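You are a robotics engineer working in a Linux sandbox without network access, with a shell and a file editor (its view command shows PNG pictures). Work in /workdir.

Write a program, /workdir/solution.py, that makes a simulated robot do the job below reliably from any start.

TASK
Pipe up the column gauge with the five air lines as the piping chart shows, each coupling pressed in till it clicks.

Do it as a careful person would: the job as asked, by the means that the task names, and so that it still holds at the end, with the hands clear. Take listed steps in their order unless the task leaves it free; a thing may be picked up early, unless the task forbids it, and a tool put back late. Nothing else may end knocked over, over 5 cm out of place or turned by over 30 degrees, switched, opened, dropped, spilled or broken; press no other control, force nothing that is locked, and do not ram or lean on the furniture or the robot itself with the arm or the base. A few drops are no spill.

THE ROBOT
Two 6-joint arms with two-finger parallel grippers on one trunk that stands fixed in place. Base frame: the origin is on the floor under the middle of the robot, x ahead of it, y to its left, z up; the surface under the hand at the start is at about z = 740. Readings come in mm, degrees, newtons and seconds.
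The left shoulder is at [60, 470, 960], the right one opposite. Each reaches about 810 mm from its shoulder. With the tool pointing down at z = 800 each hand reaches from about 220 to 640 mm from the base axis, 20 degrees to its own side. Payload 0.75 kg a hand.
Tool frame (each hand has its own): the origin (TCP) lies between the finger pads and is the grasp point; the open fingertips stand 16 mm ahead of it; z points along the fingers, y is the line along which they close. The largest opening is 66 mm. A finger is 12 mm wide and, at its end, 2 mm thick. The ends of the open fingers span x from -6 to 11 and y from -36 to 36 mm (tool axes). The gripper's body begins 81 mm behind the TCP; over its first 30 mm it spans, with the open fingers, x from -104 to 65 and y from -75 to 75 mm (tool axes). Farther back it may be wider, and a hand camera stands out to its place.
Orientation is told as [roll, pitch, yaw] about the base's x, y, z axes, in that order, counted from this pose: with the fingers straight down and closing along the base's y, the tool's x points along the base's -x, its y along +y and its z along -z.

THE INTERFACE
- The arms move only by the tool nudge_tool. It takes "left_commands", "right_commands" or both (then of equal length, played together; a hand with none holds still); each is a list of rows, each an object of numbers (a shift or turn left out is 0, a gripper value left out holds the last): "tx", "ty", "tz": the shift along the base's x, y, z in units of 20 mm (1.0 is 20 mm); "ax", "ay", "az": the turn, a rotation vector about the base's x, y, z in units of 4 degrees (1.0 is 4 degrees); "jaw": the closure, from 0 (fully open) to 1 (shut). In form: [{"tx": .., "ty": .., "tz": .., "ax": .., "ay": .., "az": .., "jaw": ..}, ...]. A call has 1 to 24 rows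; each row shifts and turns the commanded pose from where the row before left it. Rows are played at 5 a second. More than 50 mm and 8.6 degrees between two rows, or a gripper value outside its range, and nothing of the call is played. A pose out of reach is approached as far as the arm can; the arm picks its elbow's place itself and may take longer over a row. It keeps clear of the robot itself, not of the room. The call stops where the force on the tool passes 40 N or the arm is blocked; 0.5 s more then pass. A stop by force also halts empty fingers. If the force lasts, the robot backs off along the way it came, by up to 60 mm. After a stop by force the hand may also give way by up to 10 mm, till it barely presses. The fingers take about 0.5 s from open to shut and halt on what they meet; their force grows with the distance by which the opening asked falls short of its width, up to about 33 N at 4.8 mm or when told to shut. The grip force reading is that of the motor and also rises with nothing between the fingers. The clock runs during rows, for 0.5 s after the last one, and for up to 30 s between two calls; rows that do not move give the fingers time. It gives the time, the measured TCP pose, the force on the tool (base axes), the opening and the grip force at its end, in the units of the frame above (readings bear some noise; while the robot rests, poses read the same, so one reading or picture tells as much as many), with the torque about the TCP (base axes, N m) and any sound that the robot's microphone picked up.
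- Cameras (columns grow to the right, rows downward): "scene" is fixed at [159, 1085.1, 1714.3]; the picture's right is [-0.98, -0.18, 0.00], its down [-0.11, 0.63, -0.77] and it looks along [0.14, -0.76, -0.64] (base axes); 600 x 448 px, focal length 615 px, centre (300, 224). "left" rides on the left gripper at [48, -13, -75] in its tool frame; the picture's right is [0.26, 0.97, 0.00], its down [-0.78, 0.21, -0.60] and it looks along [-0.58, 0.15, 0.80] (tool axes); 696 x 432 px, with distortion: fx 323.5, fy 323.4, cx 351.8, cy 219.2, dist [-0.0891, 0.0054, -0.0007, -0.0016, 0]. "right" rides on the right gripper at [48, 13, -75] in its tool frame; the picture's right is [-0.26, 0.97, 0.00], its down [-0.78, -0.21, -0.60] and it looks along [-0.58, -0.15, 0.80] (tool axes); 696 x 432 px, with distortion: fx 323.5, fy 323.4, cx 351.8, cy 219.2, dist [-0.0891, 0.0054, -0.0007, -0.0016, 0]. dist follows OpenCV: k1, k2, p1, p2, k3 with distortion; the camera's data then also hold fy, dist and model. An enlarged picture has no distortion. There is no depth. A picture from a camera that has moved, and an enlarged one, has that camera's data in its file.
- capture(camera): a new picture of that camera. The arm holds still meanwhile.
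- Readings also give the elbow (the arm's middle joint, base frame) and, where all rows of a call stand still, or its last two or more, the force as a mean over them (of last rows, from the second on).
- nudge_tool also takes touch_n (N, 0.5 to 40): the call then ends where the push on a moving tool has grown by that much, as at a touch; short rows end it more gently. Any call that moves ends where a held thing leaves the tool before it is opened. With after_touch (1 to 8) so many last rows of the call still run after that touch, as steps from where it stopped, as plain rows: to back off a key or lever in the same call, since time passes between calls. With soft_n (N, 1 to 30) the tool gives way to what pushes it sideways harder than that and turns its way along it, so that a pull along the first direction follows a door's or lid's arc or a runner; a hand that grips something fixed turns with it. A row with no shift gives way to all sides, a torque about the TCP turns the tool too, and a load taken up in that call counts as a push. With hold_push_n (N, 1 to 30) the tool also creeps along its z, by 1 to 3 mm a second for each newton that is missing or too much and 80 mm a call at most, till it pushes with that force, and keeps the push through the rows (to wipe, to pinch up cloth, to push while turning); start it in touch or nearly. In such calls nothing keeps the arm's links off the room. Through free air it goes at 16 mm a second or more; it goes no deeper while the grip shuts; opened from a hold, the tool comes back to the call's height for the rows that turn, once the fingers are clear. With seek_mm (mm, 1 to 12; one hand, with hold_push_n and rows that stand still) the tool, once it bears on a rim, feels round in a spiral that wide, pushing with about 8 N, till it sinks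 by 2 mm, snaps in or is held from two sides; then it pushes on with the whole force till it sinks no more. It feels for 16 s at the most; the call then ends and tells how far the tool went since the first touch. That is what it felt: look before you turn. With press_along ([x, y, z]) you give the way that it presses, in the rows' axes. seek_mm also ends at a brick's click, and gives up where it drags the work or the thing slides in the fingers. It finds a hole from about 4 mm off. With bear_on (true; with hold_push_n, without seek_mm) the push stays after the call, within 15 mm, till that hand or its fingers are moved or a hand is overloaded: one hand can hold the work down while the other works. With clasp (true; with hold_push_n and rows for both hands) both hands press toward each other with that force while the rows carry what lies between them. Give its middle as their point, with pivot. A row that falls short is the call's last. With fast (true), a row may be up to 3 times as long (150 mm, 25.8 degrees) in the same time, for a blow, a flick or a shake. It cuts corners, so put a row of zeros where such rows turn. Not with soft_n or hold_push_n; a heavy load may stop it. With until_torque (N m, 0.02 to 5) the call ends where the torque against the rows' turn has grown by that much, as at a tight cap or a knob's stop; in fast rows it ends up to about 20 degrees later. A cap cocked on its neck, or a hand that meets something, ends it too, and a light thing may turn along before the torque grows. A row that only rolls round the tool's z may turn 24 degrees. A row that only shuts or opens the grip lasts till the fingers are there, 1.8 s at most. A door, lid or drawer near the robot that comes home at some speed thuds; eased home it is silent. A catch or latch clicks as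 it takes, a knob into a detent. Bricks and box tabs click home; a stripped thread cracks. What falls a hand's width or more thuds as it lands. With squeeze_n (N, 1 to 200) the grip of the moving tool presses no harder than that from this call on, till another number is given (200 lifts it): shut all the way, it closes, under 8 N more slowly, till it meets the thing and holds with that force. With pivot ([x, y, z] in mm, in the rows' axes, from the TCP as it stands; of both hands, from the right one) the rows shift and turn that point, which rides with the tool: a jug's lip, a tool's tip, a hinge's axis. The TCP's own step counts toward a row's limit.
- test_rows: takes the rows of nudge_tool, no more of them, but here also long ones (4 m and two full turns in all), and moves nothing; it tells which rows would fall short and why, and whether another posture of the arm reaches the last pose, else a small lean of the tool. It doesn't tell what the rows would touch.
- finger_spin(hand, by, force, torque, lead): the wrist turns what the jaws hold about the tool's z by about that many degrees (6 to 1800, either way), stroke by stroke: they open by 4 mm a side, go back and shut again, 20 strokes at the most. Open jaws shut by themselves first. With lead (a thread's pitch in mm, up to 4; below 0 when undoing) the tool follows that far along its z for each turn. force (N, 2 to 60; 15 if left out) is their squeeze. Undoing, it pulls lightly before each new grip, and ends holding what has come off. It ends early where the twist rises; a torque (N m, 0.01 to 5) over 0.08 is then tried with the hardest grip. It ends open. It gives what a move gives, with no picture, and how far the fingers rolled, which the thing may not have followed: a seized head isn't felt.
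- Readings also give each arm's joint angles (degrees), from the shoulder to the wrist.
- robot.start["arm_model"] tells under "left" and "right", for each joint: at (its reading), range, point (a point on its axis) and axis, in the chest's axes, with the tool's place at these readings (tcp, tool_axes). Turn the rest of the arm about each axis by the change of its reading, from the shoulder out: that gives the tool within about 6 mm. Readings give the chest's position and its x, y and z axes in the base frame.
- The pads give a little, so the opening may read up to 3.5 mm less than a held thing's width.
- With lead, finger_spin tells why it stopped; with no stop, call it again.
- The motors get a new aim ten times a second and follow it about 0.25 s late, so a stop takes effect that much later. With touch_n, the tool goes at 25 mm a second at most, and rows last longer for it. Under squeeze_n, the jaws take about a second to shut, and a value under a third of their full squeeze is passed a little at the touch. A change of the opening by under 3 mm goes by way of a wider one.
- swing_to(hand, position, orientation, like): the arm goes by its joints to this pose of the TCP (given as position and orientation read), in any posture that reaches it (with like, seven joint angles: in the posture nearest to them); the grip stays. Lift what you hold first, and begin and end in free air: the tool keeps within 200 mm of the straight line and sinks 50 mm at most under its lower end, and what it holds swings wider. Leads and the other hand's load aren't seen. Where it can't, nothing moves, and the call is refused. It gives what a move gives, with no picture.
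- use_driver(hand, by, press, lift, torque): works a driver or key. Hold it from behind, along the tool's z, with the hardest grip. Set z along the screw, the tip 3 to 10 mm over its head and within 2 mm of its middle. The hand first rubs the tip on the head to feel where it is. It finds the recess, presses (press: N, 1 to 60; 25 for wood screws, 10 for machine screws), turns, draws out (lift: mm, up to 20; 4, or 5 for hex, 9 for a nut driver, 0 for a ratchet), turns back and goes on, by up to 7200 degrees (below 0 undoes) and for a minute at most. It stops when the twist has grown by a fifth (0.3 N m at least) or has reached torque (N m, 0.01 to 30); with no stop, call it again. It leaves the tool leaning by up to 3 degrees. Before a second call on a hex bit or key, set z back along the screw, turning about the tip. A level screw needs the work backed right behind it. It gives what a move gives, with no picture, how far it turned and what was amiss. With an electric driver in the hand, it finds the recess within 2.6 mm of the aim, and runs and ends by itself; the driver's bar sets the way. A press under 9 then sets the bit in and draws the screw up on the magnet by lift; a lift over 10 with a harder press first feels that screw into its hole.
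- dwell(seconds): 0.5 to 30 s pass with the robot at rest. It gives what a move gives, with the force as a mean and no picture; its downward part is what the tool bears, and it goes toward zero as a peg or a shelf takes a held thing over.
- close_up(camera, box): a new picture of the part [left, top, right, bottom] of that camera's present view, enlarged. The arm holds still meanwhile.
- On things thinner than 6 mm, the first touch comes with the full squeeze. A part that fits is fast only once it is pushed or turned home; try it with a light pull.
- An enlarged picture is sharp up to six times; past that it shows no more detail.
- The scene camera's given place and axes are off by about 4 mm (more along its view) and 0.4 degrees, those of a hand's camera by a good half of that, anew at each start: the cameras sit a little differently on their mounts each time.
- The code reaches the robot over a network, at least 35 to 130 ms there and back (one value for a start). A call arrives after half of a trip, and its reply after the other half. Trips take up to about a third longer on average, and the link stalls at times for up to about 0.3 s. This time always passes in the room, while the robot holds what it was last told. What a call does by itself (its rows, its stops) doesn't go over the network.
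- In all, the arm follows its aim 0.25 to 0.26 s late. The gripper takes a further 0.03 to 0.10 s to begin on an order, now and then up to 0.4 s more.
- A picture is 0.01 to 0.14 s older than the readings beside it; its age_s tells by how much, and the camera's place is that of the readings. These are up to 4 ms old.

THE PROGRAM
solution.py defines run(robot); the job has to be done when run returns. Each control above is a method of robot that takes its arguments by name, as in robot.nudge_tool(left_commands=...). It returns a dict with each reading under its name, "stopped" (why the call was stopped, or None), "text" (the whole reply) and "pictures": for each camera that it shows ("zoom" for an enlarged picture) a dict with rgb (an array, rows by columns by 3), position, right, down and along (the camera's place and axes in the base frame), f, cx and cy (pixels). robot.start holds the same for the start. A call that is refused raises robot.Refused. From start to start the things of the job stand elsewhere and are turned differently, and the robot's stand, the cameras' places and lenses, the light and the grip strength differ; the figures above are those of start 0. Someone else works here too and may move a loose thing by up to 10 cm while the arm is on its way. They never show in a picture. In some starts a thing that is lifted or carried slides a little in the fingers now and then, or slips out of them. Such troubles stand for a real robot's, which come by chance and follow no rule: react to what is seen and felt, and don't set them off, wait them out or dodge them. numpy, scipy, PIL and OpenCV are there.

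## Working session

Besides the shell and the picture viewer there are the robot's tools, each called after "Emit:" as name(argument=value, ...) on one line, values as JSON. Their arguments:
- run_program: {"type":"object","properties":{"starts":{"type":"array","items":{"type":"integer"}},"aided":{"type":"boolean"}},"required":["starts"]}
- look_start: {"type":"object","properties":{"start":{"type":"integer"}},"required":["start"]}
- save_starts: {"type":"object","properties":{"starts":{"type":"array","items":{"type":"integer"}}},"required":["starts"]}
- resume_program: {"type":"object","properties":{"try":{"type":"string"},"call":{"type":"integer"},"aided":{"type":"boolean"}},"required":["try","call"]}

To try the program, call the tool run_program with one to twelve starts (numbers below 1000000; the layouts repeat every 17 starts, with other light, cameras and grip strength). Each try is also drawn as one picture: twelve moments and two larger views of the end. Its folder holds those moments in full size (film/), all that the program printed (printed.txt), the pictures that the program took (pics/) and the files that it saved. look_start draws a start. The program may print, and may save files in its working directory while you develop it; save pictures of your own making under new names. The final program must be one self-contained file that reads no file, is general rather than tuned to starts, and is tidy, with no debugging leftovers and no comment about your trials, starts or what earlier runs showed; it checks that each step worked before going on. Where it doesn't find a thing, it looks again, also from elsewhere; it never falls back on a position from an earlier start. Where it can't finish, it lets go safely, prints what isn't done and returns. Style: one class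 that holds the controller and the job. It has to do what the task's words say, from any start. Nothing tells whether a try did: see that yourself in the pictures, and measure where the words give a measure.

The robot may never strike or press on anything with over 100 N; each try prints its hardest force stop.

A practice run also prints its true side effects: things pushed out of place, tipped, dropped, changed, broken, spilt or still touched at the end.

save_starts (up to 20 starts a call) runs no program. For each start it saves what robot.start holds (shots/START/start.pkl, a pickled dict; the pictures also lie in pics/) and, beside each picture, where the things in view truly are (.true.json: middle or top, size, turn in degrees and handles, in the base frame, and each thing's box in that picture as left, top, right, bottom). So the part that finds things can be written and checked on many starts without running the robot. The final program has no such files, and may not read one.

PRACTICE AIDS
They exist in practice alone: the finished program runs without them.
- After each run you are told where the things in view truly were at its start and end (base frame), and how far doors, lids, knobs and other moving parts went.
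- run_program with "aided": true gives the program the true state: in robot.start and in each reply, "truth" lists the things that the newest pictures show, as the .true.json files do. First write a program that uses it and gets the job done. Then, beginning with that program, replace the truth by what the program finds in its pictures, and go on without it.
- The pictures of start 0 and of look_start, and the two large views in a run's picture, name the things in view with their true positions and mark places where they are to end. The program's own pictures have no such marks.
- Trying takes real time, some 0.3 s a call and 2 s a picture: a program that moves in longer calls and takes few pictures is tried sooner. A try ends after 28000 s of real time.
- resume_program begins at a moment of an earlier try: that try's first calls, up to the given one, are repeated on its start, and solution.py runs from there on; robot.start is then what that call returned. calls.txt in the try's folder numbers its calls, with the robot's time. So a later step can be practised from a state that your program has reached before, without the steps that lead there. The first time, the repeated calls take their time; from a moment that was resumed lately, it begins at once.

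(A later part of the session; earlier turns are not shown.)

```bash
cd /workdir; sed -n 540,752p src/c_job.py
```

```text
                return None
        tcp, axes = grip_pose(end.p, end.yaw, grip)
        self.move(hand, tcp + 55 * UP, axes, opening=LOOK_OPENING)
        if not self.come_down(hand, tcp, axes, (42, 32) if grip.tilt else (35, 22), within=2.5):
            return None
        view = self.picture_of(hand, end.p + 34 * STAR[[0, 1, 3, 4]])
        if not fit_lying(view, end, (-4, 0, 4), 8):
            fit_lying(view, end, (-10, -5, 0, 5, 10), 17)
        return grip_pose(end.p, end.yaw, grip)

    def pick(self, hand, end, grip):
        """Grip a lying coupling, sliding the fingers down close beside it, and lift it. True if it is held."""
        goal = self.hover(hand, end, grip)
        if not goal:
            return False
        tcp, axes = goal
        if grip.tilt:
            tcp = self.rake(hand, tcp, axes)
        elif not (self.move(hand, tcp + 18 * UP, axes, opening=PICK_OPENING, rest=1)
                  and self.come_down(hand, tcp, axes, (13, 8), within=1.2, touch_n=15)):
            return False
        self.set_fingers(hand, SNUG_OPENING)
        for touch in (6, 11):
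            self.move(hand, tcp - 5 * UP, axes, step=5, touch_n=touch)
            dbg("   touch", self.pose(hand)[0] - tcp, self.reading["stopped"] is not None, self.reading[hand + "_contact_force"])  #D
            if self.pose(hand)[0][2] < tcp[2] + 3:
                break
        if self.pose(hand)[0][2] > tcp[2] + 7:
            return False
        self.set_fingers(hand, 0)
        dbg("   width", self.opening(hand))  #D
        lifted = self.holds(hand) and self.rise(hand, step=15) and self.holds(hand)
        if not lifted: dbg("   then", self.opening(hand))  #D
        return lifted

    def rake(self, hand, tcp, axes):
        """Slide the fingers down a block's front and draw the coupling between them away from it. Gives the new place."""
        front = -self.row_axes[:, 0]
        self.come_down(hand, tcp + 14 * front, axes, (30, 18), within=2.5, opening=WIDE_OPENING)
        self.move(hand, tcp + 18 * UP + front, step=5, touch_n=8)
        dbg("   rake", self.pose(hand)[0] - tcp, self.reading["stopped"] is not None, self.reading[hand + "_contact_force"])  #D
        for _ in range(3):
            self.shift(hand, (tcp[2] - self.pose(hand)[0][2]) * UP, step=5, touch_n=7)
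            dbg("   rake", self.pose(hand)[0] - tcp, self.reading["stopped"] is not None, self.reading[hand + "_contact_force"])  #D
            if self.pose(hand)[0][2] < tcp[2] + 5:
                break
        self.shift(hand, 35 * front, step=6)
        dbg("   rake", self.pose(hand)[0] - tcp, self.reading["stopped"] is not None, self.reading[hand + "_contact_force"])  #D
        return np.r_[self.pose(hand)[0][:2], tcp[2]]

    def pick_hose(self, hand, end, grip):
        """Grip a hose where it lies on the table, and lift it. True if it is held."""
        if not self.approach(hand, end, grip):
            return False
        place = end.p
        for height in (45, 30):
            top = top_view(self.picture_of(hand, place + 45 * STAR[[0, 1, 3, 4]]), TABLE_Z + 3)
            points = find_strands(top)[end.colour]
            dbg_top(self, top, [], save=True)  #D
            if len(points) < 10:
                return False
            nearest = points[cdist(points, [place[:2]]).argmin()]
            place = np.r_[points[cdist(points, [nearest])[:, 0] < 8].mean(0), LYING_Z]
            tcp, axes = grip_pose(place, end.yaw, grip)
            dbg("   hose", place - end.p)  #D
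            if norm(place - end.p) > 40 or not self.come_down(hand, tcp, axes, (height + 10, height), within=2):
                return False
        self.set_fingers(hand, WIDE_OPENING)
        self.come_down(hand, tcp, axes, (18,), touch_n=10)
        for touch in (6, 9):
            self.move(hand, tcp - 18 * UP, axes, step=5, touch_n=touch)
            dbg("   touch", self.pose(hand)[0] - tcp, self.reading["stopped"] is not None, self.reading[hand + "_contact_force"])  #D
        self.set_fingers(hand, 0)
        dbg("   width", self.opening(hand))  #D
        dbg_scene(self, tcp + 25 * UP, 90); dbg_hand(self, hand, tcp)  #D
        lifted = self.rise(hand, CARRY_Z + 20, step=15)
        dbg_scene(self, tcp + 70 * UP, 200); dbg("   then", self.opening(hand))  #D
        return lifted

    def lay_down(self, hand, spot, grip, tether):
        tcp, axes = grip_pose(spot.held, spot.yaw, variant(grip, tilt=0))
        if self.travel(hand, np.r_[tcp[:2], CARRY_Z], spot.yaw + grip.skew, grip.lean, tether, step=30):
            self.move(hand, tcp + 25 * UP, axes, step=20)
            self.move(hand, tcp - 10 * UP, step=5, touch_n=6)

    def measure_held(self, hand):
        """See how the coupling sits in the fingers. False if it can't be pressed in like that."""
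        tcp, axes = self.pose(hand)
        nominal, middle = NOMINAL_HOLD[1], np.array([0, 0, 11.6])
        frame = np.r_[middle + 31 * nominal[:, 2] + 9 * STAR, middle - 4 * nominal[:, 2] + 7 * STAR]
        view = self.picture_of(hand, tcp + frame @ axes.T)
        swivels = [view.axes @ nominal @ turn([0, swivel, 0]) for swivel in range(-18, 19, 6)]
        fits = []
        for back in (GRIP_BACK, 0):
            groups = [[(view.tcp + view.axes @ [0, 0, z] + back * R[:, 2], R) for R in swivels] for z in range(5, 18, 3)]
            fits.append(fit_coupling(view, groups, 7))
            if fits[0].share > 0.6:
                break
        fit = max(fits, key=lambda fit: fit.share)
        held = (fit.p - view.tcp) @ view.axes, view.axes.T @ fit.R
        dbg("   held %.2f" % fit.share, held[0], turn_of(held[1]))  #D
        if fit.share > 0.45:
            self.held = held
        return fit.share > 0.5 and norm(turn_of(nominal.T @ held[1])) < 18

    def nose(self):
        """The tip of the held coupling, in the tool frame."""
        return self.held[0] + HALF_LENGTH * self.held[1][:, 2]

    def locate_port(self, hand, guess, span):
        """Look at a port's nut: where the nose has to go, how level things seem to lean, if a hose is in the way."""
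        tcp, axes = self.pose(hand)
        points = guess.p - 3 * UP + (10 + span) * STAR
        if span < 8:
            points = np.r_[points, tcp + axes @ self.held[0] + 5 * STAR]
        view = self.picture_of(hand, points)
        if span < 8:
            before = view.tcp + view.axes @ self.held[0], view.axes @ self.held[1]
            fit = fit_outline(view, coupling_outline, before, HELD_LEEWAY)
            dbg("   drift %.2f" % fit.share, (fit.p - before[0]) @ view.axes, turn_of(before[1].T @ fit.R))  #D
            if fit.share > 0.45:
                self.held = (fit.p - view.tcp) @ view.axes, view.axes.T @ fit.R
            elif not self.measure_held(hand):
                return None
        nut = fit_nut(view, guess.p, guess.leaning @ self.row_axes, span)
        dbg("   nut %.2f" % nut.share, nut.p - guess.p, turn_of(nut.R))  #D
        if nut.share < 0.55 or norm(nut.p - guess.p) > 1.3 * span + 5:
            return None
        leaning = nut.R @ self.row_axes.T
        tip = view.tcp + view.axes @ self.nose()
        covered = span < 20 and hose_at_nut(view, nut, tip)
        if covered > 0.45: dbg("   covered %.2f" % covered)  #D
        # A poor fit is unsure of the distance, so along the line of sight it is weighed against the guess.
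        ray, doubt = unit(nut.p - view.p), 0.5 + 7 * max(0.88 - nut.share, 0)
        place = nut.p + ray * ((guess.p - nut.p) @ ray) * doubt**2 / (doubt**2 + guess.doubt**2 + 2.5)
        return SimpleNamespace(p=tip + (place - tip) @ leaning, leaning=leaning, doubt=doubt, covered=covered > 0.62)

    def aim(self, hand, place, leaning):
        """The tool's pose with the nose's tip at a place and the coupling upright."""
        axes = self.pose(hand)[1]
        axes = turn(np.degrees(np.cross(axes @ self.held[1][:, 2], -leaning[:, 2]))) @ axes
        return place - axes @ self.nose(), axes

    def line_up(self, hand, port, plan, tether=None):
        over = self.port(port) - plan.ahead * self.row_axes[:, 0] + 80 * UP
        return self.travel(hand, over, plan.yaw, GRIP_LEAN - 90, tether, step=30)

    def sightings(self, hand, port, plan, span):
        """Look for a port's nut from three sides in turn, near where this hand found the nearest other port."""
        known = self.port_offsets[hand]
        place = self.port(port) + (known[min(known, key=lambda other: abs(PORTS[other] - PORTS[port]))] if known else 0)
        frame = np.array([level(plan.yaw), level(plan.yaw + 90), UP]).T
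        for stand in ((18 + span, 16, 24), (18 + span, -16, 24), (span, 0, 30)):
            if not self.move(hand, *self.aim(hand, place + frame @ stand, np.eye(3)), step=25, rest=2):
                return
            seen = self.locate_port(hand, SimpleNamespace(p=place, leaning=np.eye(3), doubt=span), span)
            if seen:
                dbg("   port off", seen.p - self.port(port), seen.p - place)  #D
                yield seen

    def sight_port(self, hand, port, plan):
        return next(self.sightings(hand, port, plan, 15), None)

    def align(self, hand):
        """Learn how far off the hand is in the posture for pressing, at a port that can't be taken for another."""
        offsets, self.held = self.port_offsets[hand], NOMINAL_HOLD
        for port in LONE_PORTS[hand]:
            plan = self.plan_plug(hand, port)
            if offsets or port in self.seated or not (plan and self.line_up(hand, port, plan)):
                continue
            dbg("   ALIGN", hand, port)  #D
            for seen in self.sightings(hand, port, plan, 35):
                offsets[port] = seen.p - self.port(port)
                again = self.sight_port(hand, port, plan)
                if again:
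                    offsets[port] = again.p - self.port(port)
                    break
                offsets.clear()
            self.line_up(hand, port, plan)

    def plug(self, step):
        """Carry the held coupling to its port, coming from the front, and press it in. True if it stays there."""
        hand, port = step.hand, step.port
        sweeps, presses, tried = 0, 0, any(miss[0] == port for miss in self.missed_ports)
        for _ in range(3):
            if not (self.line_up(hand, port, step.plan, self.tether(step.end.colour)) and self.holds(hand)):
                return False
            seen = self.measure_held(hand) and self.sight_port(hand, port, step.plan)
            if seen:
                break
            self.missed_ports.append((port, hand, step.plan.yaw))
            self.rise(hand, TABLE_Z + 115)
            step.plan = self.plan_plug(hand, port)
        while seen and presses < 4:
            if not (self.come_down(hand, *self.aim(hand, seen.p, seen.leaning), (18, 11), within=2.5) and self.holds(hand)):
                return False
            seen = (self.locate_port(hand, seen, 5) or seen.covered and sweeps < 3 and seen
                    or self.sight_port(hand, port, step.plan))
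            if not seen or seen.covered and sweeps >= 3 and not tried:
                return False
            if seen.covered and sweeps < 3 or presses > sweeps + 1:
                self.sweep(hand, seen, (-1)**sweeps * SIDE[hand])
                sweeps += 1
            elif self.press_in(step, seen):
                self.port_offsets[hand][port] = seen.p - self.port(port)
                return True
            elif not (self.holds(hand) and self.measure_held(hand)):
                return False
            else:
                presses += 1
        return False

    def sweep(self, hand, seen, side):
```

```bash
cd /workdir; cat src/a_geometry.py src/d_dev.py; cat x/e10.py
```

```text
"""Pipe up the column gauge: press the ten couplings of five air lines into the ports that the chart names.

Lengths are in mm and angles in degrees, in the base frame unless said otherwise.
"""
from itertools import permutations, product
from types import SimpleNamespace

import cv2
import numpy as np
from scipy.optimize import least_squares
from scipy.sparse import csr_matrix
from scipy.sparse.csgraph import dijkstra
from scipy.spatial.distance import cdist
from scipy.spatial.transform import Rotation

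# The piping chart, and each line's length between the middles of its couplings.
CHART = {"black": ("BLOW", "A"), "blue": ("B", "AIR"), "yellow": ("1", "RING"),
         "red": ("2", "BORE"), "green": ("3", "WIDTH")}
LINE_LENGTH = {"black": 345, "blue": 363, "yellow": 563, "red": 423, "green": 543}

# The ports are hex nuts in one row; each is given by its distance to the left of port 2.
PORTS = {"BLOW": 417.5, "A": 303, "B": 248.5, "AIR": 120, "1": 60, "2": 0, "3": -60,
         "BORE": -175, "RING": -265, "WIDTH": -355}
LONE_PORTS = {"left": ("BLOW",), "right": ("BORE", "RING", "WIDTH")}      # far from their neighbours

TABLE_Z = 740
NUT_Z = TABLE_Z + 42
CARRY_Z = TABLE_Z + 130
BLOCK_FRONT, TABLE_FRONT = -33, -290     # ahead of the row of ports

# A coupling: brass nose, steel sleeve, coloured collar. Its frame has z toward the nose.
HALF_LENGTH, RADIUS, NOSE_RADIUS, NOSE_LENGTH, SLEEVE_END = 21.5, 7, 3.4, 13, 25
LYING_Z = TABLE_Z + RADIUS
ARCH = 110                               # of a line's length goes into the arch over a seated coupling

# A coupling is gripped this far behind its middle, with the fingers leaning toward its nose, so that
# the hand's camera sees both the nose and the port while it is pressed in.
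GRIP_BACK, GRIP_LEAN = 8, 33
GRIP_TILT = 20                                   # sideways, for a coupling that lies close along a block
NOMINAL_HOLD = np.array([7.0, 0, 15]), Rotation.from_euler("y", 90 - GRIP_LEAN, degrees=True).as_matrix()
FINGER_HEEL = np.array([-2, 0, 16.6])            # the corner of the fingertips that is lowest while they pick
FINGER_CORNER = np.array([7.8, 0, 16.6])         # and the one that is lowest while they press
GRIP_PUSH = 13                                   # N; beyond this a coupling may slide in the grip
FULL_OPENING, LOOK_OPENING, WIDE_OPENING, PICK_OPENING, SNUG_OPENING, HOSE_OPENING = 66, 36, 24, 19, 15, 6.5

SIDE, OTHER = {"left": 1, "right": -1}, {"left": "right", "right": "left"}
HAND_LENGTH = 199.7                                         # from the wrist to the TCP
JOINT_STIFFNESS = np.array([200, 240, 160, 90, 90, 30])     # N m per radian, from the shoulder out
UP = np.array([0, 0, 1.0])
STAR = np.r_[np.eye(3), -np.eye(3)]


def unit(v):
    return v / np.linalg.norm(v, axis=-1, keepdims=True)


def norm(v):
    return float(np.linalg.norm(v))


def wrap(angle):
    return (angle + 180) % 360 - 180


def ramp(x, zero, one):
    return np.clip((x - zero) / (one - zero), 0, 1)


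def variant(thing, **changes):
    return SimpleNamespace(**{**vars(thing), **changes})


def turn(vector):
    return cv2.Rodrigues(np.radians(np.asarray(vector, float)))[0]


def turn_of(axes):
    return np.degrees(Rotation.from_matrix(axes).as_rotvec())


def level(yaw):
    return np.array([np.cos(np.radians(yaw)), np.sin(np.radians(yaw)), 0])


def bearing(v):
    return float(np.degrees(np.arctan2(v[1], v[0])))


def row_of(shift, swing):
    """A shift and a turn as a row of nudge_tool."""
    return dict(zip(("tx", "ty", "tz", "ax", "ay", "az"), np.r_[shift / 20, swing / 4].tolist()))


def tool_axes(yaw, lean):
    """Tool axes with level fingers: x points toward yaw, and z leans that way from straight down."""
    a, s, c = level(yaw), np.sin(np.radians(lean)), np.cos(np.radians(lean))
    return np.array([c * a + s * UP, [a[1], -a[0], 0], s * a - c * UP]).T


def yaw_and_lean(axes):
    yaw = bearing([-axes[1, 1], axes[0, 1]])
    return yaw, float(np.degrees(np.arctan2(axes[:, 2] @ level(yaw), -axes[2, 2])))


def grip_pose(centre, yaw, grip):
    """The tool's pose when its fingertips touch the table beside a lying coupling; a tilt is away from the blocks."""
    axes, along = tool_axes(yaw + grip.skew, grip.lean), level(yaw)
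    drop = -min(axes[2] @ FINGER_HEEL, axes[2] @ FINGER_CORNER)
    offset = -GRIP_BACK * along - axes[:, 2] * (drop - RADIUS) / -axes[2, 2]
    tilt = -grip.tilt * along[1]
    return centre + turn(tilt * along) @ offset + 0.14 * abs(tilt) * UP, turn(tilt * along) @ axes


def shoulder(hand):
    return np.array([60, 470 * SIDE[hand], 960.0])


def posture(hand, tcp, axes):
    """The wrist's reach and its three joint angles at a pose, or None if the arm can't take it."""
    wrist = tcp - HAND_LENGTH * axes[:, 2] - shoulder(hand)
    reach, upper, fore = norm(wrist), 306, 300
    corners = tcp + HAND @ axes.T
    if not 190 < reach < 594 or np.any((corners[:, 0] < 182) & (corners[:, 2] < 885)):
        return None
    slope = np.degrees(np.arctan2(np.hypot(wrist[0], wrist[1]), wrist[2]))
    lift = slope - np.degrees(np.arccos((upper**2 + reach**2 - fore**2) / (2 * upper * reach))) - 11.3
    pitch = slope + np.degrees(np.arccos((fore**2 + reach**2 - upper**2) / (2 * fore * reach)))
    m = (turn([0, 0, bearing(wrist)]) @ turn([0, pitch, 0])).T @ axes
    roll, spin = bearing(m[:, 2]), bearing([-m[2, 0], m[2, 1]])
    bend = np.degrees(np.arccos(np.clip(m[2, 2], -1, 1)))
    if lift > 62 or bend > 118 or max(abs(roll), abs(spin)) > 171:
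        return None
    twist = max(abs(spin), abs(wrap(roll + spin)) * (bend < 20))     # a straight wrist turns by its last joint alone
    return SimpleNamespace(reach=reach, roll=roll, bend=bend, spin=spin, twist=twist)


def finger_points(opening, side):
    return np.array([(x, side * (opening / 2 + y), z)
                     for z, back, front, thick in ((16, -6, 11, 2), (-10, -12, 17, 9), (-35, -19, 24, 15), (-60, -25, 32, 20))
                     for x in (back, front) for y in (0, thick)])


def hand_points(opening):
    """Corners of the fingers, the rail and the camera housings, in the tool frame."""
    half = np.array([(22, 75, -81), (-22, 75, -81), (22, 75, -110), (-22, 75, -110), (22, 45, -81), (-22, 45, -81),
                     (-104, 25, -100), (-112, 25, -135), (-62, 25, -118), (66, 24, -82), (56, 24, -68)])
    half = np.r_[half, finger_points(opening, 1)]
    return np.r_[half, half * [1, -1, 1]]


HAND = hand_points(25)


# ---- development only ----
import pickle, time, traceback
np.set_printoptions(precision=1, suppress=True, linewidth=200)
DEV = SimpleNamespace(n=0, pic=0, truth={}, me=None, tops=[], t0=time.time(), states=[])
def dbg(*a):
    with open('log.txt', 'a') as f: print(*[('%.1f' % x if isinstance(x, float) else x) for x in a], file=f)
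def dbg_call(me, name, args, reply):
    DEV.n += 1; DEV.me = me
    if reply.get('truth') is not None and name in ('close_up', 'capture'): DEV.seen = reply['truth']; DEV.all = getattr(DEV, 'all', []) + reply['truth']
    s = reply.get('stopped')
    if s and 'touch_n' not in args and 'seek_mm' not in args: dbg('   STOP call', DEV.n, s[:110])
    if 'out of reach' in reply.get('text', ''): dbg('   REACH call', DEV.n, [l for l in reply['text'].split('\n') if 'out of reach' in l][0][:120])
    if reply.get('heard') and reply['heard'] != 'snap': dbg('   HEARD call', DEV.n, reply['heard'])
def dbg_fit(view, fit):
    pixels, good = fit.pixels, fit.good
    if getattr(view, 'im', None) is None: view.im = view.rgb[..., ::-1].copy()
    for u, g in zip(pixels, good): cv2.circle(view.im, (int(np.clip(u[0], -99, 999) * 16), int(np.clip(u[1], -99, 999) * 16)), 14, (0, 255, 0) if g else (0, 0, 255), -1, cv2.LINE_AA, 4)
    cv2.putText(view.im, str(DEV.n), (5, 22), 0, .7, (255, 0, 255), 2)
    cv2.imwrite('fit%03d.jpg' % DEV.n, view.im)
def dbg_top(me, top, found, save=False):
    if save: cv2.imwrite('lost%03d.jpg' % DEV.n, top.rgb[::-1, ::-1, ::-1].astype(np.uint8))
    else: DEV.tops.append(top)
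def dbg_survey(me, whole, tops):
    im = whole.rgb[::-1, ::-1, ::-1].astype(np.uint8).copy(); lo = whole.corner; px = lambda p: (int(1239 - p[1] + lo[1]), int(289 - p[0] + lo[0])); out = []
    for c, ends in me.loose.items():
        for e in ends:
            cv2.line(im, px(e.p + 24 * level(e.yaw)), px(e.p + 45 * level(e.yaw)), (255, 0, 255), 1); cv2.putText(im, '%s%.1f/%.0f' % (c[:3], e.score, e.clearance), px(e.p + [-22, 30, 0]), 0, .4, (255, 0, 255), 1)
            T = [t['centre'] for t in getattr(DEV, 'all', []) if t['name'] == c + ' coupling']
            out.append('%s(%.0f,%.0f,%.0f s%.2f c%.0f%s)' % (c[:3], *e.p[:2], e.yaw, e.score, e.clearance, ' e%.0f' % min(norm(e.p - t) for t in T) if T else ''))
    DEV.all = []
    for c, course in me.courses.items():
        for p in course[::12]: cv2.circle(im, px(p + [8, 0]), 1, (255, 0, 255), -1)
    cv2.putText(im, str(DEV.n), (5, 22), 0, .7, (255, 0, 255), 2); cv2.imwrite('map%03d.jpg' % DEV.n, im)
    dbg('SURVEY call', DEV.n, 't=%.0f real %.0f' % (me.reading['clock'], time.time() - DEV.t0), *out, *['%s>%s' % (a[:3], b[:3]) for a, b in me.crossings])
    pickle.dump({k: v for k, v in me.__dict__.items() if k not in ('robot', 'reading')}, open('state%03d.pkl' % DEV.n, 'wb'))
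def dbg_steps(me, steps):
    for s in sorted(steps, key=lambda s: s.cost + s.rank)[:1]:
        dbg('STEP', s.hand, s.end.colour, s.end.p[:2], '->', s.port or (s.spot and (s.spot.p[:2], round(s.spot.yaw))), 'cost', float(s.cost), 'rank', s.rank, 'lean', s.grip.lean, 'skew', s.grip.skew, 'tilt', s.grip.tilt, 'tail', round(s.end.tail),
            *(('az', float(wrap(s.plan.yaw - 180)), 'ahead', s.plan.ahead, 'drag', s.drag and s.drag.p[:2]) if s.port else ()))
def dbg_scene(me, X, half=130):
    v = DEV.scene; u = project(v, X); w = min(v.f[0] * half / ((X - v.p) @ v.R[:, 2]), 299); h = w * 448 / 600; u = np.clip(u, [w, h], [600 - w, 448 - h])
    r = me.call('close_up', camera='scene', box=[float(b) for b in (u[0] - w, u[1] - h, u[0] + w, u[1] + h)]); cv2.imwrite('scene%03d.jpg' % DEV.n, r['pictures']['zoom']['rgb'][..., ::-1])
def dbg_hand(me, hand, X):
    v = me.picture_of(hand, X + 45 * STAR); cv2.imwrite('lost%03d.jpg' % DEV.n, v.rgb[..., ::-1])
def run(robot):
    DEV.scene = make_view(robot.start['pictures']['scene'])
    me = GaugePiper(robot)
    try:
        me.run()
        me.survey()
        dbg('RESULT', len(me.seated), 'misses', len(me.missed_grips), len(me.missed_ports)); print('RESULT', len(me.seated), 'misses', len(me.missed_grips), len(me.missed_ports))
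    except Exception: dbg(traceback.format_exc()); print(traceback.format_exc())


def pipe_up(me):
    me.survey()
    colour = min(('yellow', 'green', 'red'), key=lambda c: me.depth(c) + 50 * (c == 'red') + 200 * (len(me.loose[c]) < 2))
    plugs = {(hand, port): me.plan_plug(hand, port) for hand in SIDE for port in PORTS}
    steps = [s for e in me.loose[colour] for h in SIDE for s in me.plugging_steps(h, e, plugs)]
    dbg_steps(me, steps); me.carry_out(min(steps, key=lambda s: s.cost + s.rank))
    if not me.tether(colour): return
    me.survey()
    if not me.loose[colour]: return
    end = me.loose[colour][0]; port = me.tether(colour)[0]
    steps = [s for h in SIDE for s in me.moving_steps(h, end, plugs)]
    s = min(steps, key=lambda s: s.cost + s.rank); me.park(OTHER[s.hand])
    if not me.pick(s.hand, end, s.grip): dbg('no pick'); return
    y = port[1] + np.clip(end.p[1] - port[1], -90, 90)
    me.travel(s.hand, np.array([me.row_origin[0] - 325, y, 890]), bearing([-325, y - port[1]]), 20, step=25)
    me.shift(s.hand, -100 * UP, step=20); me.let_go(s.hand)
    for k in range(4):
        me.survey(k)
        if me.loose[colour]: dbg('FOUND'); break
        steps = [s for e in me.hose_grips(colour) for h in SIDE for s in me.moving_steps(h, e, plugs)]
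        if not steps: dbg('no steps'); continue
        dbg_steps(me, steps); me.carry_out(min(steps, key=lambda s: s.cost + s.rank))
GaugePiper.pipe_up = pipe_up
```

```bash
cd /workdir; cat src/b_vision.py
```

```text
# ---------------------------------------------------------------------------------------------- pictures

def make_view(picture):
    u, _, vt = np.linalg.svd(np.array([picture["right"], picture["down"], picture["along"]], float).T)
    return SimpleNamespace(rgb=picture["rgb"], p=np.array(picture["position"], float), R=u @ vt,
                           f=np.array([picture["f"], picture.get("fy", picture["f"])]),
                           c=np.array([picture["cx"], picture["cy"]]) - 0.5,
                           dist=np.array(picture.get("dist", np.zeros(5)), float))


def project(view, points):
    q = (points - view.p) @ view.R
    depth = np.maximum(q[..., 2], 1.0)
    x, y = q[..., 0] / depth, q[..., 1] / depth
    k1, k2, p1, p2, k3 = view.dist
    r = np.minimum(x * x + y * y, 3.0)
    g = 1 + r * (k1 + r * (k2 + r * k3))
    return np.stack([x * g + 2 * p1 * x * y + p2 * (r + 2 * x * x),
                     y * g + p1 * (r + 2 * y * y) + 2 * p2 * x * y], -1) * view.f + view.c


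def rays(view, pixels):
    """Rays of unit depth through pixels of an enlarged picture."""
    q = (np.array(pixels, float).reshape(-1, 2) - view.c) / view.f
    return np.c_[q, np.ones(len(q))] @ view.R.T


def pixels_per_mm(view, point):
    return view.f[0] / ((point - view.p) @ view.R[:, 2])


def inside(view, pixels, margin=1):
    size = np.array(view.rgb.shape[1::-1])
    return np.all((pixels > margin) & (pixels < size - 1 - margin), -1)


def sample(image, pixels):
    grid = pixels.reshape(-1, pixels.shape[-2], 2).astype(np.float32)
    parts = [cv2.remap(image, grid[i:i + 30000], None, cv2.INTER_LINEAR, borderMode=cv2.BORDER_REPLICATE)
             for i in range(0, len(grid), 30000)]
    return np.concatenate(parts).reshape(pixels.shape[:-1] + image.shape[2:])


def tints(rgb, seen):
    """How well each pixel fits each colour, with the table taken as white."""
    pixels = rgb[seen][::7]
    pale = pixels[np.ptp(pixels, axis=1) < 0.3 * pixels.mean(1) + 5]
    white = np.full(3, 200.0)
    if len(pale) > 20:
        white = np.median(pale[pale.mean(1) >= 0.7 * np.percentile(pale.mean(1), 95)], 0) + 1
    hue, sat, val = cv2.cvtColor((rgb / white).astype(np.float32), cv2.COLOR_RGB2HSV).transpose(2, 0, 1)
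    sat = sat * val / (val + 0.04)
    maps = {name: ramp(np.abs(wrap(hue - middle)), width + 8, width - 4) * ramp(sat, 0.18, 0.38)
            for name, middle, width in (("red", 0, 22), ("yellow", 45, 17), ("green", 138, 35), ("blue", 216, 22))}
    maps["brass"] = ramp(np.abs(hue - 43), 27, 17) * ramp(sat, 0.12, 0.32)
    maps["grey"] = ramp(sat, 0.4, 0.2)
    maps["black"] = maps["grey"] * ramp(val, 0.58, 0.4)
    maps["value"] = val
    return {name: (m * seen).astype(np.float32) for name, m in maps.items()}


def top_view(view, z):
    """The picture laid out on a level plane, 1 mm a pixel, x along the rows; the fingers are left out."""
    height, width = view.rgb.shape[:2]
    corners = rays(view, [(u, v) for u in (0, width) for v in (0, height)])
    corners = corners[:, :2] * (view.p[2] - z) / np.maximum(-corners[:, 2:], 1e-3)
    low, high = view.p[:2] + np.clip([corners.min(0) - 10, corners.max(0) + 10], -550, 550)
    y, x = np.meshgrid(np.arange(low[1], high[1] + 30), np.arange(low[0], high[0] + 30))
    pixels = project(view, np.dstack([x, y, np.full(x.shape, z)]))
    free = np.ones((height, width), np.uint8)
    for finger in view.fingers:
        outline = cv2.convexHull(np.clip(project(view, finger), -20000, 20000).astype(np.int32))
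        cv2.fillConvexPoly(free, outline, 0)
    seen = inside(view, pixels) & (sample(free, pixels) > 0)
    seen[[0, -1]] = seen[:, [0, -1]] = False
    scale = view.f[0] * -view.R[2, 2] / (view.p[2] - z)
    rgb = sample(cv2.GaussianBlur(view.rgb, (0, 0), max(0.35 * scale, 0.3)), pixels).astype(np.float32)
    maps = tints(rgb, seen)
    top = SimpleNamespace(corner=low, z=z, eye=view.p, seen=seen, maps=maps, hoses=hose_maps(maps))
    top.rgb = rgb * seen[..., None]  #D
    return top


def peaks(score, least, apart):
    found = np.argwhere((score > least) & (score >= cv2.dilate(score, np.ones((apart, apart)))))
    return found[np.argsort(-score[tuple(found.T)])]


def find_nuts(top):
    """The middles of brass rings of a nut's size."""
    radius = np.hypot(*np.mgrid[-21:22, -21:22])

    def ring(inner, outer):
        kernel = ((radius >= inner) & (radius <= outer)).astype(np.float32)
        return cv2.filter2D(top.maps["brass"], -1, kernel / kernel.sum())

    score = ring(5.5, 8.2)**2 * (1 - ring(0, 3)) * np.clip(1 - 2 * ring(17, 21), 0, 1)
    score = cv2.GaussianBlur(score, (0, 0), 1)
    nuts = []
    for i, j in peaks(score, 0.3, 25)[:14]:
        w = np.maximum(cv2.getRectSubPix(score, (7, 7), (float(j), float(i))) - 0.6 * score[i, j], 0)
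        nuts.append(np.r_[top.corner + [i, j] + np.array([w.sum(1), w.sum(0)]) @ np.arange(-3, 4) / w.sum(), top.z])
    return nuts


def match_row(nuts):
    """Pairs (index of a nut, port) for the placing of the row of ports that explains the most nuts."""
    names, marks = list(PORTS), np.array(list(PORTS.values()))
    spots = np.array([nut[1] + 1j * nut[0] for nut in nuts])
    best, pairs = 0, []
    for i, j in np.ndindex(len(spots), len(spots)):
        for a, b in zip(*np.triu_indices(len(marks), 1)):
            scale = (spots[i] - spots[j]) / (marks[a] - marks[b])
            if abs(scale - 1) < 0.25:
                miss = np.abs(spots[:, None] - spots[i] - scale * (marks - marks[a]))
                score = np.exp(-(miss.min(0) / 9)**2).sum()
                if score > best:
                    best, pairs = score, [(k, names[m.argmin()]) for k, m in enumerate(miss) if m.min() < 22]
    return pairs


def patch(along, across):
    return np.array([(a, b) for a in along for b in across], float)


# Parts of a lying coupling and of what lies round it: height over its axis, points along and across it.
PARTS = {"collar": (7, patch((-19, -15, -11, -7), (-4.5, -1.5, 1.5, 4.5))),
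         "sleeve": (6, patch((-0.5, 2.5, 5.5), (-4, -2, 0, 2, 4))),
         "nose": (3, patch((13, 15, 17, 19), (-1.5, 0, 1.5))),
         "hose": (0, patch((-26, -29, -32), (0,))),
         "round nose": (0, np.r_[patch((11, 14, 17, 20, 23), (-8, 8)), patch((28,), (-6, -3, 0, 3, 6))]),
         "beside collar": (0, patch((-18, -14, -10, -6), (-11.5, 11.5))),
         "beside hose": (0, patch((-29, -33), (-7, 7)))}


def coupling_score(top, colour, poses):
    """How much each pose (x, y, yaw) looks like a lying coupling of this colour, from 0 to 1."""
    c, s = np.cos(np.radians(poses[:, 2:])), np.sin(np.radians(poses[:, 2:]))
    eye = (top.eye[:2] - poses[0, :2]) / (top.eye[2] - top.z)
    x, y = poses[:, :1] - top.corner[0], poses[:, 1:2] - top.corner[1]

    def at(name, part):
        height, points = PARTS[part]
        a, b = points[:, 0] - height * (eye[0] * c + eye[1] * s), points[:, 1]
        return sample(top.maps[name], np.stack([y + a * s + b * c, x + a * c - b * s], -1))

    def mean(name, part):
        return at(name, part).mean(1)

    sleeve, stray = at("grey", "sleeve").reshape(-1, 3, 5).mean(1), at("brass", "round nose")
    terms = [mean(colour, "collar")**1.5, (sleeve.min(1) + sleeve.mean(1)) / 2,
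             0.15 + 0.85 * mean("brass", "nose"), 1 - 0.3 * stray.max(1) - 0.6 * stray.mean(1)]
    if colour == "black":
        dark = mean("value", "collar") + 0.02
        flanks, behind = (at("value", part).reshape(len(poses), -1, 2).mean(1) for part in ("beside collar", "beside hose"))
        terms += [ramp(mean("value", "sleeve") / dark, 1.1, 1.7), ramp(flanks.max(1) / dark, 1.1, 2.2),
                  0.25 + 0.75 * ramp(behind.mean(1) / (mean("value", "hose") + 0.02), 1.05, 1.7),
                  0.5 + 0.5 * ramp(behind.min(1) / dark, 1.0, 1.5)]
    else:
        terms += [1 - 0.9 * mean(colour, "beside collar"), 0.5 + 0.5 * mean(colour, "hose"),
                  1 - 0.7 * mean(colour, "beside hose")]
    return np.prod(terms, 0)


def find_couplings(top, colour):
    """Lying couplings of one colour, searched for round each blob that may be a collar."""
    blobs = cv2.GaussianBlur(top.maps[colour], (0, 0), 3.5) - 0.8 * cv2.GaussianBlur(top.maps[colour], (0, 0), 10)
    found = []
    for collar in peaks(blobs, 0.25, 9)[:40] + top.corner:
        trials = np.mgrid[-3:4:3, -3:4:3, 0:360:10].reshape(3, -1).T.astype(float)
        for step in (1.5, 0.7, 0):
            yaws = np.radians(trials[:, 2])
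            poses = trials + np.c_[collar + 12.5 * np.c_[np.cos(yaws), np.sin(yaws)], 0 * yaws]
            score = coupling_score(top, colour, poses)
            if score.max() < 0.08:
                break
            trials = trials[score.argmax()] + step * np.mgrid[-2:3, -2:3, -6:7:3].reshape(3, -1).T
        if score.max() > 0.22:
            pose = poses[score > 0.95 * score.max()].mean(0)
            found.append(SimpleNamespace(colour=colour, p=np.r_[pose[:2], top.z], yaw=wrap(pose[2]), score=score.max(), tail=0))
    return found


def hose_maps(maps):
    """How well each pixel fits each line's hose; black has to be a thin dark ridge, which a shadow is not."""
    value = maps["value"]
    ridge = cv2.morphologyEx(value, cv2.MORPH_CLOSE, np.ones((17, 17)))
    hoses = {colour: maps[colour] for colour in CHART}
    hoses["black"] = (maps["grey"] * ramp(value / (ridge + 0.01), 0.5, 0.3) * (value > 0)).astype(np.float32)
    return hoses


def find_strands(top):
    """Points on the hoses and collars, by colour, 2 mm apart; specks are left out."""
    strands = {}
    for colour, fit in top.hoses.items():
        _, labels, stats, _ = cv2.connectedComponentsWithStats((fit > 0.6).astype(np.uint8))
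        kept = (fit > 0.6) & (stats[labels, cv2.CC_STAT_AREA] > 60)
        strands[colour] = 2 * np.argwhere(kept[::2, ::2]) + top.corner
    return strands


def join_tops(tops, corner, shape, colours):
    """One map of the hoses from several top views, each shifted till these lines agree with the earlier views."""
    whole = SimpleNamespace(corner=corner, hoses={colour: np.zeros(shape, np.float32) for colour in CHART})
    remoteness = np.full(shape, np.inf)
    whole.rgb = np.zeros(shape + (3,), np.float32)  #D
    for top in tops:
        def placed(image):
            x, y = top.corner - corner
            return cv2.warpAffine(image.astype(np.float32), np.array([[1, 0, y], [0, 1, x]]), shape[::-1])

        def overlap(old, new):
            return np.maximum(cv2.matchTemplate(np.pad(old.astype(np.float32), 14), placed(new), cv2.TM_CCORR), 0)

        common, old, new = np.zeros((3, 29, 29))
        for colour in colours:
            common += overlap(whole.hoses[colour], top.hoses[colour])
            old += overlap(whole.hoses[colour]**2, top.seen)
            new += overlap(remoteness < np.inf, top.hoses[colour]**2)
        shifts = np.mgrid[-14:15, -14:15].reshape(2, -1).T
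        top.shift = shifts[np.argmax((common / (np.sqrt(old * new) + 100)).ravel() - 4e-4 * np.sum(shifts**2, 1))]
        top.corner = top.corner + top.shift
        rows, columns = np.indices(shape)
        distance = np.hypot(rows + corner[0] - top.eye[0] - 100, columns + corner[1] - top.eye[1])
        better = (distance < remoteness) & (cv2.erode(placed(top.seen), np.ones((7, 7))) > 0.9)
        remoteness[better] = distance[better]
        for colour in CHART:
            whole.hoses[colour][better] = placed(top.hoses[colour])[better]
        whole.rgb[better] = placed(top.rgb)[better]  #D
    return whole


def hose_tips(whole, colour, known):
    """Adds to the known tips of a line, till there are two, the far points of its longest stretch on the table."""
    shown = whole.hoses[colour] > 0.6
    shown[:45] = shown[-15:] = False
    labels = cv2.connectedComponents(cv2.dilate(shown.astype(np.uint8), np.ones((9, 9))))[1] * shown
    sizes = np.bincount(labels[shown], minlength=1)
    points = np.argwhere(labels == sizes.argmax()) + whole.corner
    while len(known) < 2 and sizes.max() > 200:
        known = known + [points[cdist(points, known or [points.mean(0)]).argmax()]]
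    return known


def trace_hose(whole, colour, tips):
    """The course of a hose between two points, in pixels of the map: the way that keeps best to its colour."""
    fit = cv2.GaussianBlur(whole.hoses[colour], (0, 0), 0.8)
    cost, index = (1 + 12 * (1 - fit)**2).ravel(), np.arange(fit.size).reshape(fit.shape)
    a = np.tile(index[1:-1, 1:-1].ravel(), 4)
    b = a + np.repeat([1, fit.shape[1], fit.shape[1] - 1, fit.shape[1] + 1], len(a) // 4)
    lengths = np.repeat([1, 1, 1.41, 1.41], len(a) // 4)
    graph = csr_matrix(((cost[a] + cost[b]) * lengths, (a, b)), (fit.size, fit.size))
    node, goal = (index[tuple(np.clip(tip - whole.corner, 1, np.array(fit.shape) - 2).astype(int))] for tip in tips)
    onward = dijkstra(graph, False, goal, return_predecessors=True)[1]
    nodes = []
    while node >= 0:
        nodes.append(node)
        node = onward[node]
    return np.c_[np.unravel_index(nodes, fit.shape)]


def find_crossings(whole, courses, loose):
    """Pairs (upper, lower) of crossing lines: the course of the lower one shows the upper one's colour."""
    found = []
    for upper, lower in permutations(courses, 2):
        course = courses[lower]
        own, other = (whole.hoses[colour][tuple(course.T)] for colour in (lower, upper))
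        cover = (other * (1 - own)) * (cdist(course, courses[upper]).min(1) < 3)
        for end in loose[upper]:
            body = (end.p + np.arange(-18, 10, 3)[:, None] * level(end.yaw))[:, :2] - whole.corner
            cover = np.maximum(cover, 0.5 * (1 - own) * (cdist(course, body).min(1) < 5))
        if np.convolve(cover * (course[:, 0] < len(whole.hoses[lower]) - 18), np.ones(7)).max() > 1:
            found.append((upper, lower))
    return found


def clearance(strands, colour, centre, yaw):
    """How far to the side of a coupling's axis other lines keep, along the stretch where the fingers grip it."""
    points = np.concatenate([p for c, p in strands.items() if c != colour]) - centre[:2]
    along, across = points @ level(yaw)[:2], np.abs(points @ level(yaw + 90)[:2])
    return np.sort(np.r_[across[np.abs(along + GRIP_BACK + 1) < 12], [30] * 3])[2]


def clutter(strands, colour, centre, reach):
    """How much of other lines lies round a place; a hose across it gives about 1."""
    points = np.concatenate([p for c, p in strands.items() if c != colour]) - centre[:2]
    return np.sum(np.hypot(*points.T) < reach) / (2 * reach)


# ---------------------------------------------------------------------------------------------- edge fits
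# An outline is a list of curves (points, outward directions, whether the edge is one of brass).
# A leeway tells how far a fit may shift and turn it, along and about its own axes.

NUT_LEEWAY, COUPLING_LEEWAY = (10, 10, 10, 6, 6, 10), (10, 10, 10, 8, 8, 0.01)
HELD_LEEWAY, FINGER_LEEWAY = (1, 1, 1, 2, 2, 0.01), (10, 10, 10, 0.3, 0.3, 0.3)


def arc(radius, z, first, last, count):
    angles = np.linspace(first, last, count)
    return np.c_[radius * np.cos(angles), radius * np.sin(angles), np.full(count, z)]


def nut_outline(eye):
    """The upper and side edges of a port's nut and the rim of its socket; the origin is the top's middle."""
    corners = np.concatenate([arc(r, z, 0, 5 * np.pi / 3, 6) for r, z in ((9.2, 0), (10.4, -0.65), (10.4, -7.2))])
    toward = unit(eye)
    right = unit(np.cross(UP, toward) + [1e-6, 0, 0])
    flat = (corners - eye) @ np.array([right, np.cross(toward, right)]).T / -((corners - eye) @ toward)[:, None]
    hull = cv2.convexHull((flat * 1000).astype(np.float32), returnPoints=False)[:, 0]
    rim = arc(4.6, 0.26, 0, 2 * np.pi * 39 / 40, 40)
    curves = [(rim, -rim, True)]
    for i, j in zip(hull, np.roll(hull, -1)):
        length = norm(flat[i] - flat[j]) * norm(eye)
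        if length >= 2.5 and min(i, j) < 12:
            points = corners[i] + np.linspace(0.7 / length, 1 - 0.7 / length, int(length / 0.8))[:, None] * (corners[j] - corners[i])
            curves.append((points, points + 3.6 * UP, True))
    return curves


def coupling_outline(eye):
    """The flanks of nose, sleeve and collar, and the near halves of the rims between them."""
    facing, distance = np.arctan2(eye[1], eye[0]), np.hypot(eye[0], eye[1])
    curves = []
    for radius, first, last, brass in ((NOSE_RADIUS, 1.45, NOSE_LENGTH - 3, True), (RADIUS, NOSE_LENGTH + 1, SLEEVE_END - 0.5, False),
                                       (RADIUS, SLEEVE_END + 1, 2 * HALF_LENGTH - 2.2, False)):
        for side in (-1, 1):
            angle = facing + side * np.arccos(radius / max(distance, radius))
            points = arc(radius, 0, angle, angle, 1) + (HALF_LENGTH - np.arange(first, last, 0.6))[:, None] * UP
            curves.append((points, points * [1, 1, 0], brass))
    for radius, back, span, count in ((NOSE_RADIUS - 0.95, 0, 1.1, 9), (RADIUS - 0.5, NOSE_LENGTH, 1.2, 24), (RADIUS, SLEEVE_END, 1.3, 26)):
        points = arc(radius, HALF_LENGTH - back, facing - span, facing + span, count)
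        curves.append((points, UP + 0 * points, back == 0))
    return curves


def finger_outline(eye):
    """The ends of the fully open fingers and the two edges that run back from each, in the tool frame."""
    edges = np.array([((-1.9, 33.4, 16.6), (7.8, 33.4, 16.6), (0, 0, 1)),
                      ((-1.9, 33.4, 16.6), (-16, 37.3, -24), (-1, 0, 0)),
                      ((7.8, 36.8, 16.6), (14.3, 48.9, -14), (1, 0, 0))])
    return [(np.linspace(first, last, 26)[2:-2], np.tile(outward, (22, 1)), False)
            for side in (1, -1) for first, last, outward in edges * [1, side, 1]]


def edge_points(view, outline, p, R):
    """An outline's points, their pixels, their outward normals in the picture, and which are brass."""
    curves = outline((view.p - p) @ R)
    points, outward = (np.concatenate([curve[k] for curve in curves]) for k in (0, 1))
    along = np.concatenate([np.gradient(curve[0], axis=0) for curve in curves])
    brass = np.concatenate([[curve[2]] * len(curve[0]) for curve in curves])
    pixels = project(view, p + points @ R.T)
    tangent, out = (project(view, p + (points + 0.01 * unit(d)) @ R.T) - pixels for d in (along, outward))
    normals = unit(np.c_[tangent[:, 1], -tangent[:, 0]])
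    return points, pixels, normals * np.sign(np.sum(normals * out, 1))[:, None], brass


def log_channels(view, blur):
    logs = np.log(view.rgb.astype(np.float32) + 25)
    return cv2.GaussianBlur(np.dstack([logs, logs[..., 0] - logs[..., 2]]), (0, 0), blur)


def edge_strength(step, brass):
    return np.where(brass, -step[..., 3], np.sqrt(np.mean(step[..., :3]**2, -1)))


def search_outline(view, outline, poses, span):
    """Of these poses, each shifted across the picture by up to span, the one that lies best on edges."""
    scale = pixels_per_mm(view, poses[0][0])
    blur = max(0.3 * scale, 1.0)
    channels = log_channels(view, blur) * np.float32(2.5 * blur)
    gx, gy = cv2.Sobel(channels, -1, 1, 0, scale=1 / 8), cv2.Sobel(channels, -1, 0, 1, scale=1 / 8)
    steps = np.arange(-span * scale, span * scale + 1, 1.5 * blur)
    shifts = np.stack(np.meshgrid(steps, steps), -1).reshape(-1, 2)
    best = (-np.inf,)
    for p, R in poses:
        _, pixels, normals, brass = (a[::2] for a in edge_points(view, outline, p, R))
        pixels = pixels + shifts[:, None]
        strength = edge_strength(sample(gx, pixels) * normals[:, :1] + sample(gy, pixels) * normals[:, 1:], brass)
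        score = (np.tanh(strength / 0.35) * inside(view, pixels)) @ (1 + brass) / (1 + brass).sum()
        if score.max() > best[0]:
            ray = rays(view, project(view, p) + shifts[score.argmax()])[0]
            best = (score.max(), view.p + ray * ((p - view.p) @ view.R[:, 2]), R)
    return best[1:]


def fit_outline(view, outline, start, leeway):
    """Pull an outline onto the picture's edges. Gives its pose and the share of it that lies on edges."""
    p, R = start
    leeway = np.array(leeway, float)
    scale = pixels_per_mm(view, p)
    channels = log_channels(view, 0.9)
    for reach in (1.2, 0.8, 0.5, 0.3, 0.3):
        points, pixels, normals, brass = edge_points(view, outline, p, R)
        width = max(reach * scale, 2.5)
        offsets = np.arange(-np.ceil(width) - 2, np.ceil(width) + 2.1, 0.5)
        sideways = 0.15 * scale * np.c_[-normals[:, 1], normals[:, 0]]
        profile = np.mean([sample(channels, (pixels + k * sideways)[:, None] + offsets[:, None] * normals[:, None])
                           for k in range(-2, 3)], 0)
        strength, offsets = edge_strength(profile[:, 4:] - profile[:, :-4], brass[:, None]), offsets[2:-2]
        peak = np.pad((strength[:, 1:-1] >= strength[:, :-2]) & (strength[:, 1:-1] > strength[:, 2:]), ((0, 0), (1, 1)))
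        merit = peak * np.minimum(strength, 0.25 + 0.2 * strength) * np.exp(-0.5 * (offsets / width)**2)
        k, i = np.arange(len(points)), np.clip(merit.argmax(1), 1, len(offsets) - 2)
        before, top, after = strength[k, i - 1], strength[k, i], strength[k, i + 1]
        goals = pixels + normals * (offsets[i] + 0.25 * peak[k, i] * (before - after) / np.minimum(before - 2 * top + after, -1e-6))[:, None]
        trust = ramp(top, 0.02, 0.12) * peak[k, i] * inside(view, pixels)
        for step in range(5):
            misses = np.array([np.sum((project(view, p + R @ x[:3] + points @ (R @ turn(x[3:])).T) - goals) * normals, 1)
                               for x in np.r_[np.zeros((1, 6)), 0.01 * np.eye(6)]]) / scale
            miss, slopes = misses[0], (misses[1:] - misses[0]) / 0.01
            weight = trust / (1 + (miss / max(reach / (2 + step), 0.07, 0.7 / scale))**2)**2 / max(0.12, 1.2 / scale)**2
            drift = np.r_[(p - start[0]) @ R, turn_of(start[1].T @ R)]
            x = -np.linalg.solve((slopes * weight) @ slopes.T + np.diag(leeway**-2), slopes @ (weight * miss) + drift / leeway**2)
            p, R = p + R @ x[:3], R @ turn(x[3:])
    good = (np.abs(miss) < max(0.12, 1 / scale)) & (trust > 0.3)
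    fit = SimpleNamespace(p=p, R=R, share=good.sum() / max(inside(view, pixels).sum(), 0.6 * len(good)))
    fit.pixels, fit.good = pixels, good  #D
    return fit


def best_fit(view, outline, groups, span, leeway):
    """Search and fit from each group of poses, and keep the fit that lies best on the edges."""
    fits = [fit_outline(view, outline, search_outline(view, outline, poses, span), leeway) for poses in groups]
    fit = max(fits, key=lambda fit: fit.share)
    dbg_fit(view, fit)  #D
    return fit


def along_sight(view, place, axes, depths):
    """A group of poses for each depth, shifted by it along the line of sight."""
    return [[(place + depth * unit(place - view.p), axes)] for depth in depths]


def fit_coupling(view, groups, span):
    return best_fit(view, coupling_outline, groups, span, COUPLING_LEEWAY)


def fit_lying(view, end, depths, span):
    """Improve a lying coupling's place and yaw, which may be off by these depths. False if it doesn't fit."""
    groups = [[(end.p + depth * unit(end.p - view.p), np.array([level(yaw + 90), UP, level(yaw)]).T)
               for yaw in end.yaw + np.array([-4, 0, 4])] for depth in depths]
    fit = fit_coupling(view, groups, span)
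    dbg("   fit %.2f" % fit.share, fit.p - end.p, wrap(bearing(fit.R[:, 2]) - end.yaw))  #D
    good = fit.share > (0.75 if abs(fit.p[2] - end.p[2]) > max(depths) + 1 else 0.55)
    if good:
        end.p, end.yaw = fit.p, bearing(fit.R[:, 2])
    return good


def fit_nut(view, place, axes, span):
    """Fit a nut near a place; if it fits badly, try also with small patches of glare taken for brass."""
    depths = np.linspace(-span, span, 3 * int(span / 10 + 1)).reshape(3, -1)
    groups = [[(place + depth * unit(place - view.p), axes) for depth in group] for group in depths]
    plain = best_fit(view, nut_outline, groups, span, NUT_LEEWAY)
    if plain.share > 0.7:
        return plain
    glare = view.rgb.min(2) > 215
    _, labels, stats, _ = cv2.connectedComponentsWithStats(glare.astype(np.uint8), connectivity=4)
    glare &= stats[labels, cv2.CC_STAT_AREA] < 200 * pixels_per_mm(view, place)**2
    tinted = variant(view, rgb=np.where(glare[..., None], np.uint8([255, 225, 130]), view.rgb))
    other = best_fit(tinted, nut_outline, groups, span, NUT_LEEWAY)
    return other if other.share > plain.share + 0.15 * (plain.share > 0.55) else plain


def hose_at_nut(view, nut, tip):
    """How much it looks as if a hose ran over a nut: a long curve with an edge on each side, from 0 to 1."""
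    scale = pixels_per_mm(view, nut.p)
    logs = log_channels(view, 0.2 * scale)[..., :3]
    logs = np.dstack([logs, 2 * (logs - logs.mean(2, keepdims=True))])
    gx, gy = (cv2.Sobel(logs, -1, *order, scale=scale / 8) for order in ((1, 0), (0, 1)))
    shown = np.ones(gx.shape[:2], np.float32)          # all but the held coupling
    for start, radius in ((NOSE_RADIUS, NOSE_RADIUS), (NOSE_LENGTH + 5, RADIUS)):
        ends = project(view, tip + np.outer([start, 40], nut.R[:, 2])).astype(int)
        cv2.line(shown, *ends.tolist(), 0, int(2.6 * radius * scale))
    maps = np.dstack([(gx * gx).mean(2), (gx * gy).mean(2), (gy * gy).mean(2), shown])
    along, offsets = np.arange(-22.5, 23, 1.5)[:, None], np.arange(-8.75, 9, 0.25)[:, None, None]
    middle, best = project(view, nut.p + 2 * nut.R[:, 2]), 0
    for angle, bow in product(range(0, 180, 5), np.arange(-4, 5) / 200):
        t, n = level(angle)[:2], level(angle + 90)[:2]
        normals = unit(n - 2 * bow * along * t)
        pixels = middle + scale * (along * t + bow * along**2 * n + offsets * normals)
        xx, xy, yy, seen = sample(maps, pixels).transpose(2, 0, 1)
        across = xx * normals[:, 0]**2 + 2 * xy * normals.prod(1) + yy * normals[:, 1]**2
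        edge = ramp(np.sqrt(np.abs(across)) - 2.5 * np.sqrt(np.abs(xx + yy - across)), 0.02, 0.12)
        edge, seen = cv2.dilate(edge, np.ones((3, 1))), seen * inside(view, pixels)
        for width in (14, 17, 20):
            weight = seen[width:] * seen[:-width]
            both = np.minimum(edge[width:], edge[:-width]) * weight
            halves = [both[:, half].sum(1) / np.maximum(weight[:, half].sum(1), 6) for half in (slice(16), slice(15, None))]
            best = max(best, np.sqrt(halves[0] * halves[1]).max())
    return best
```

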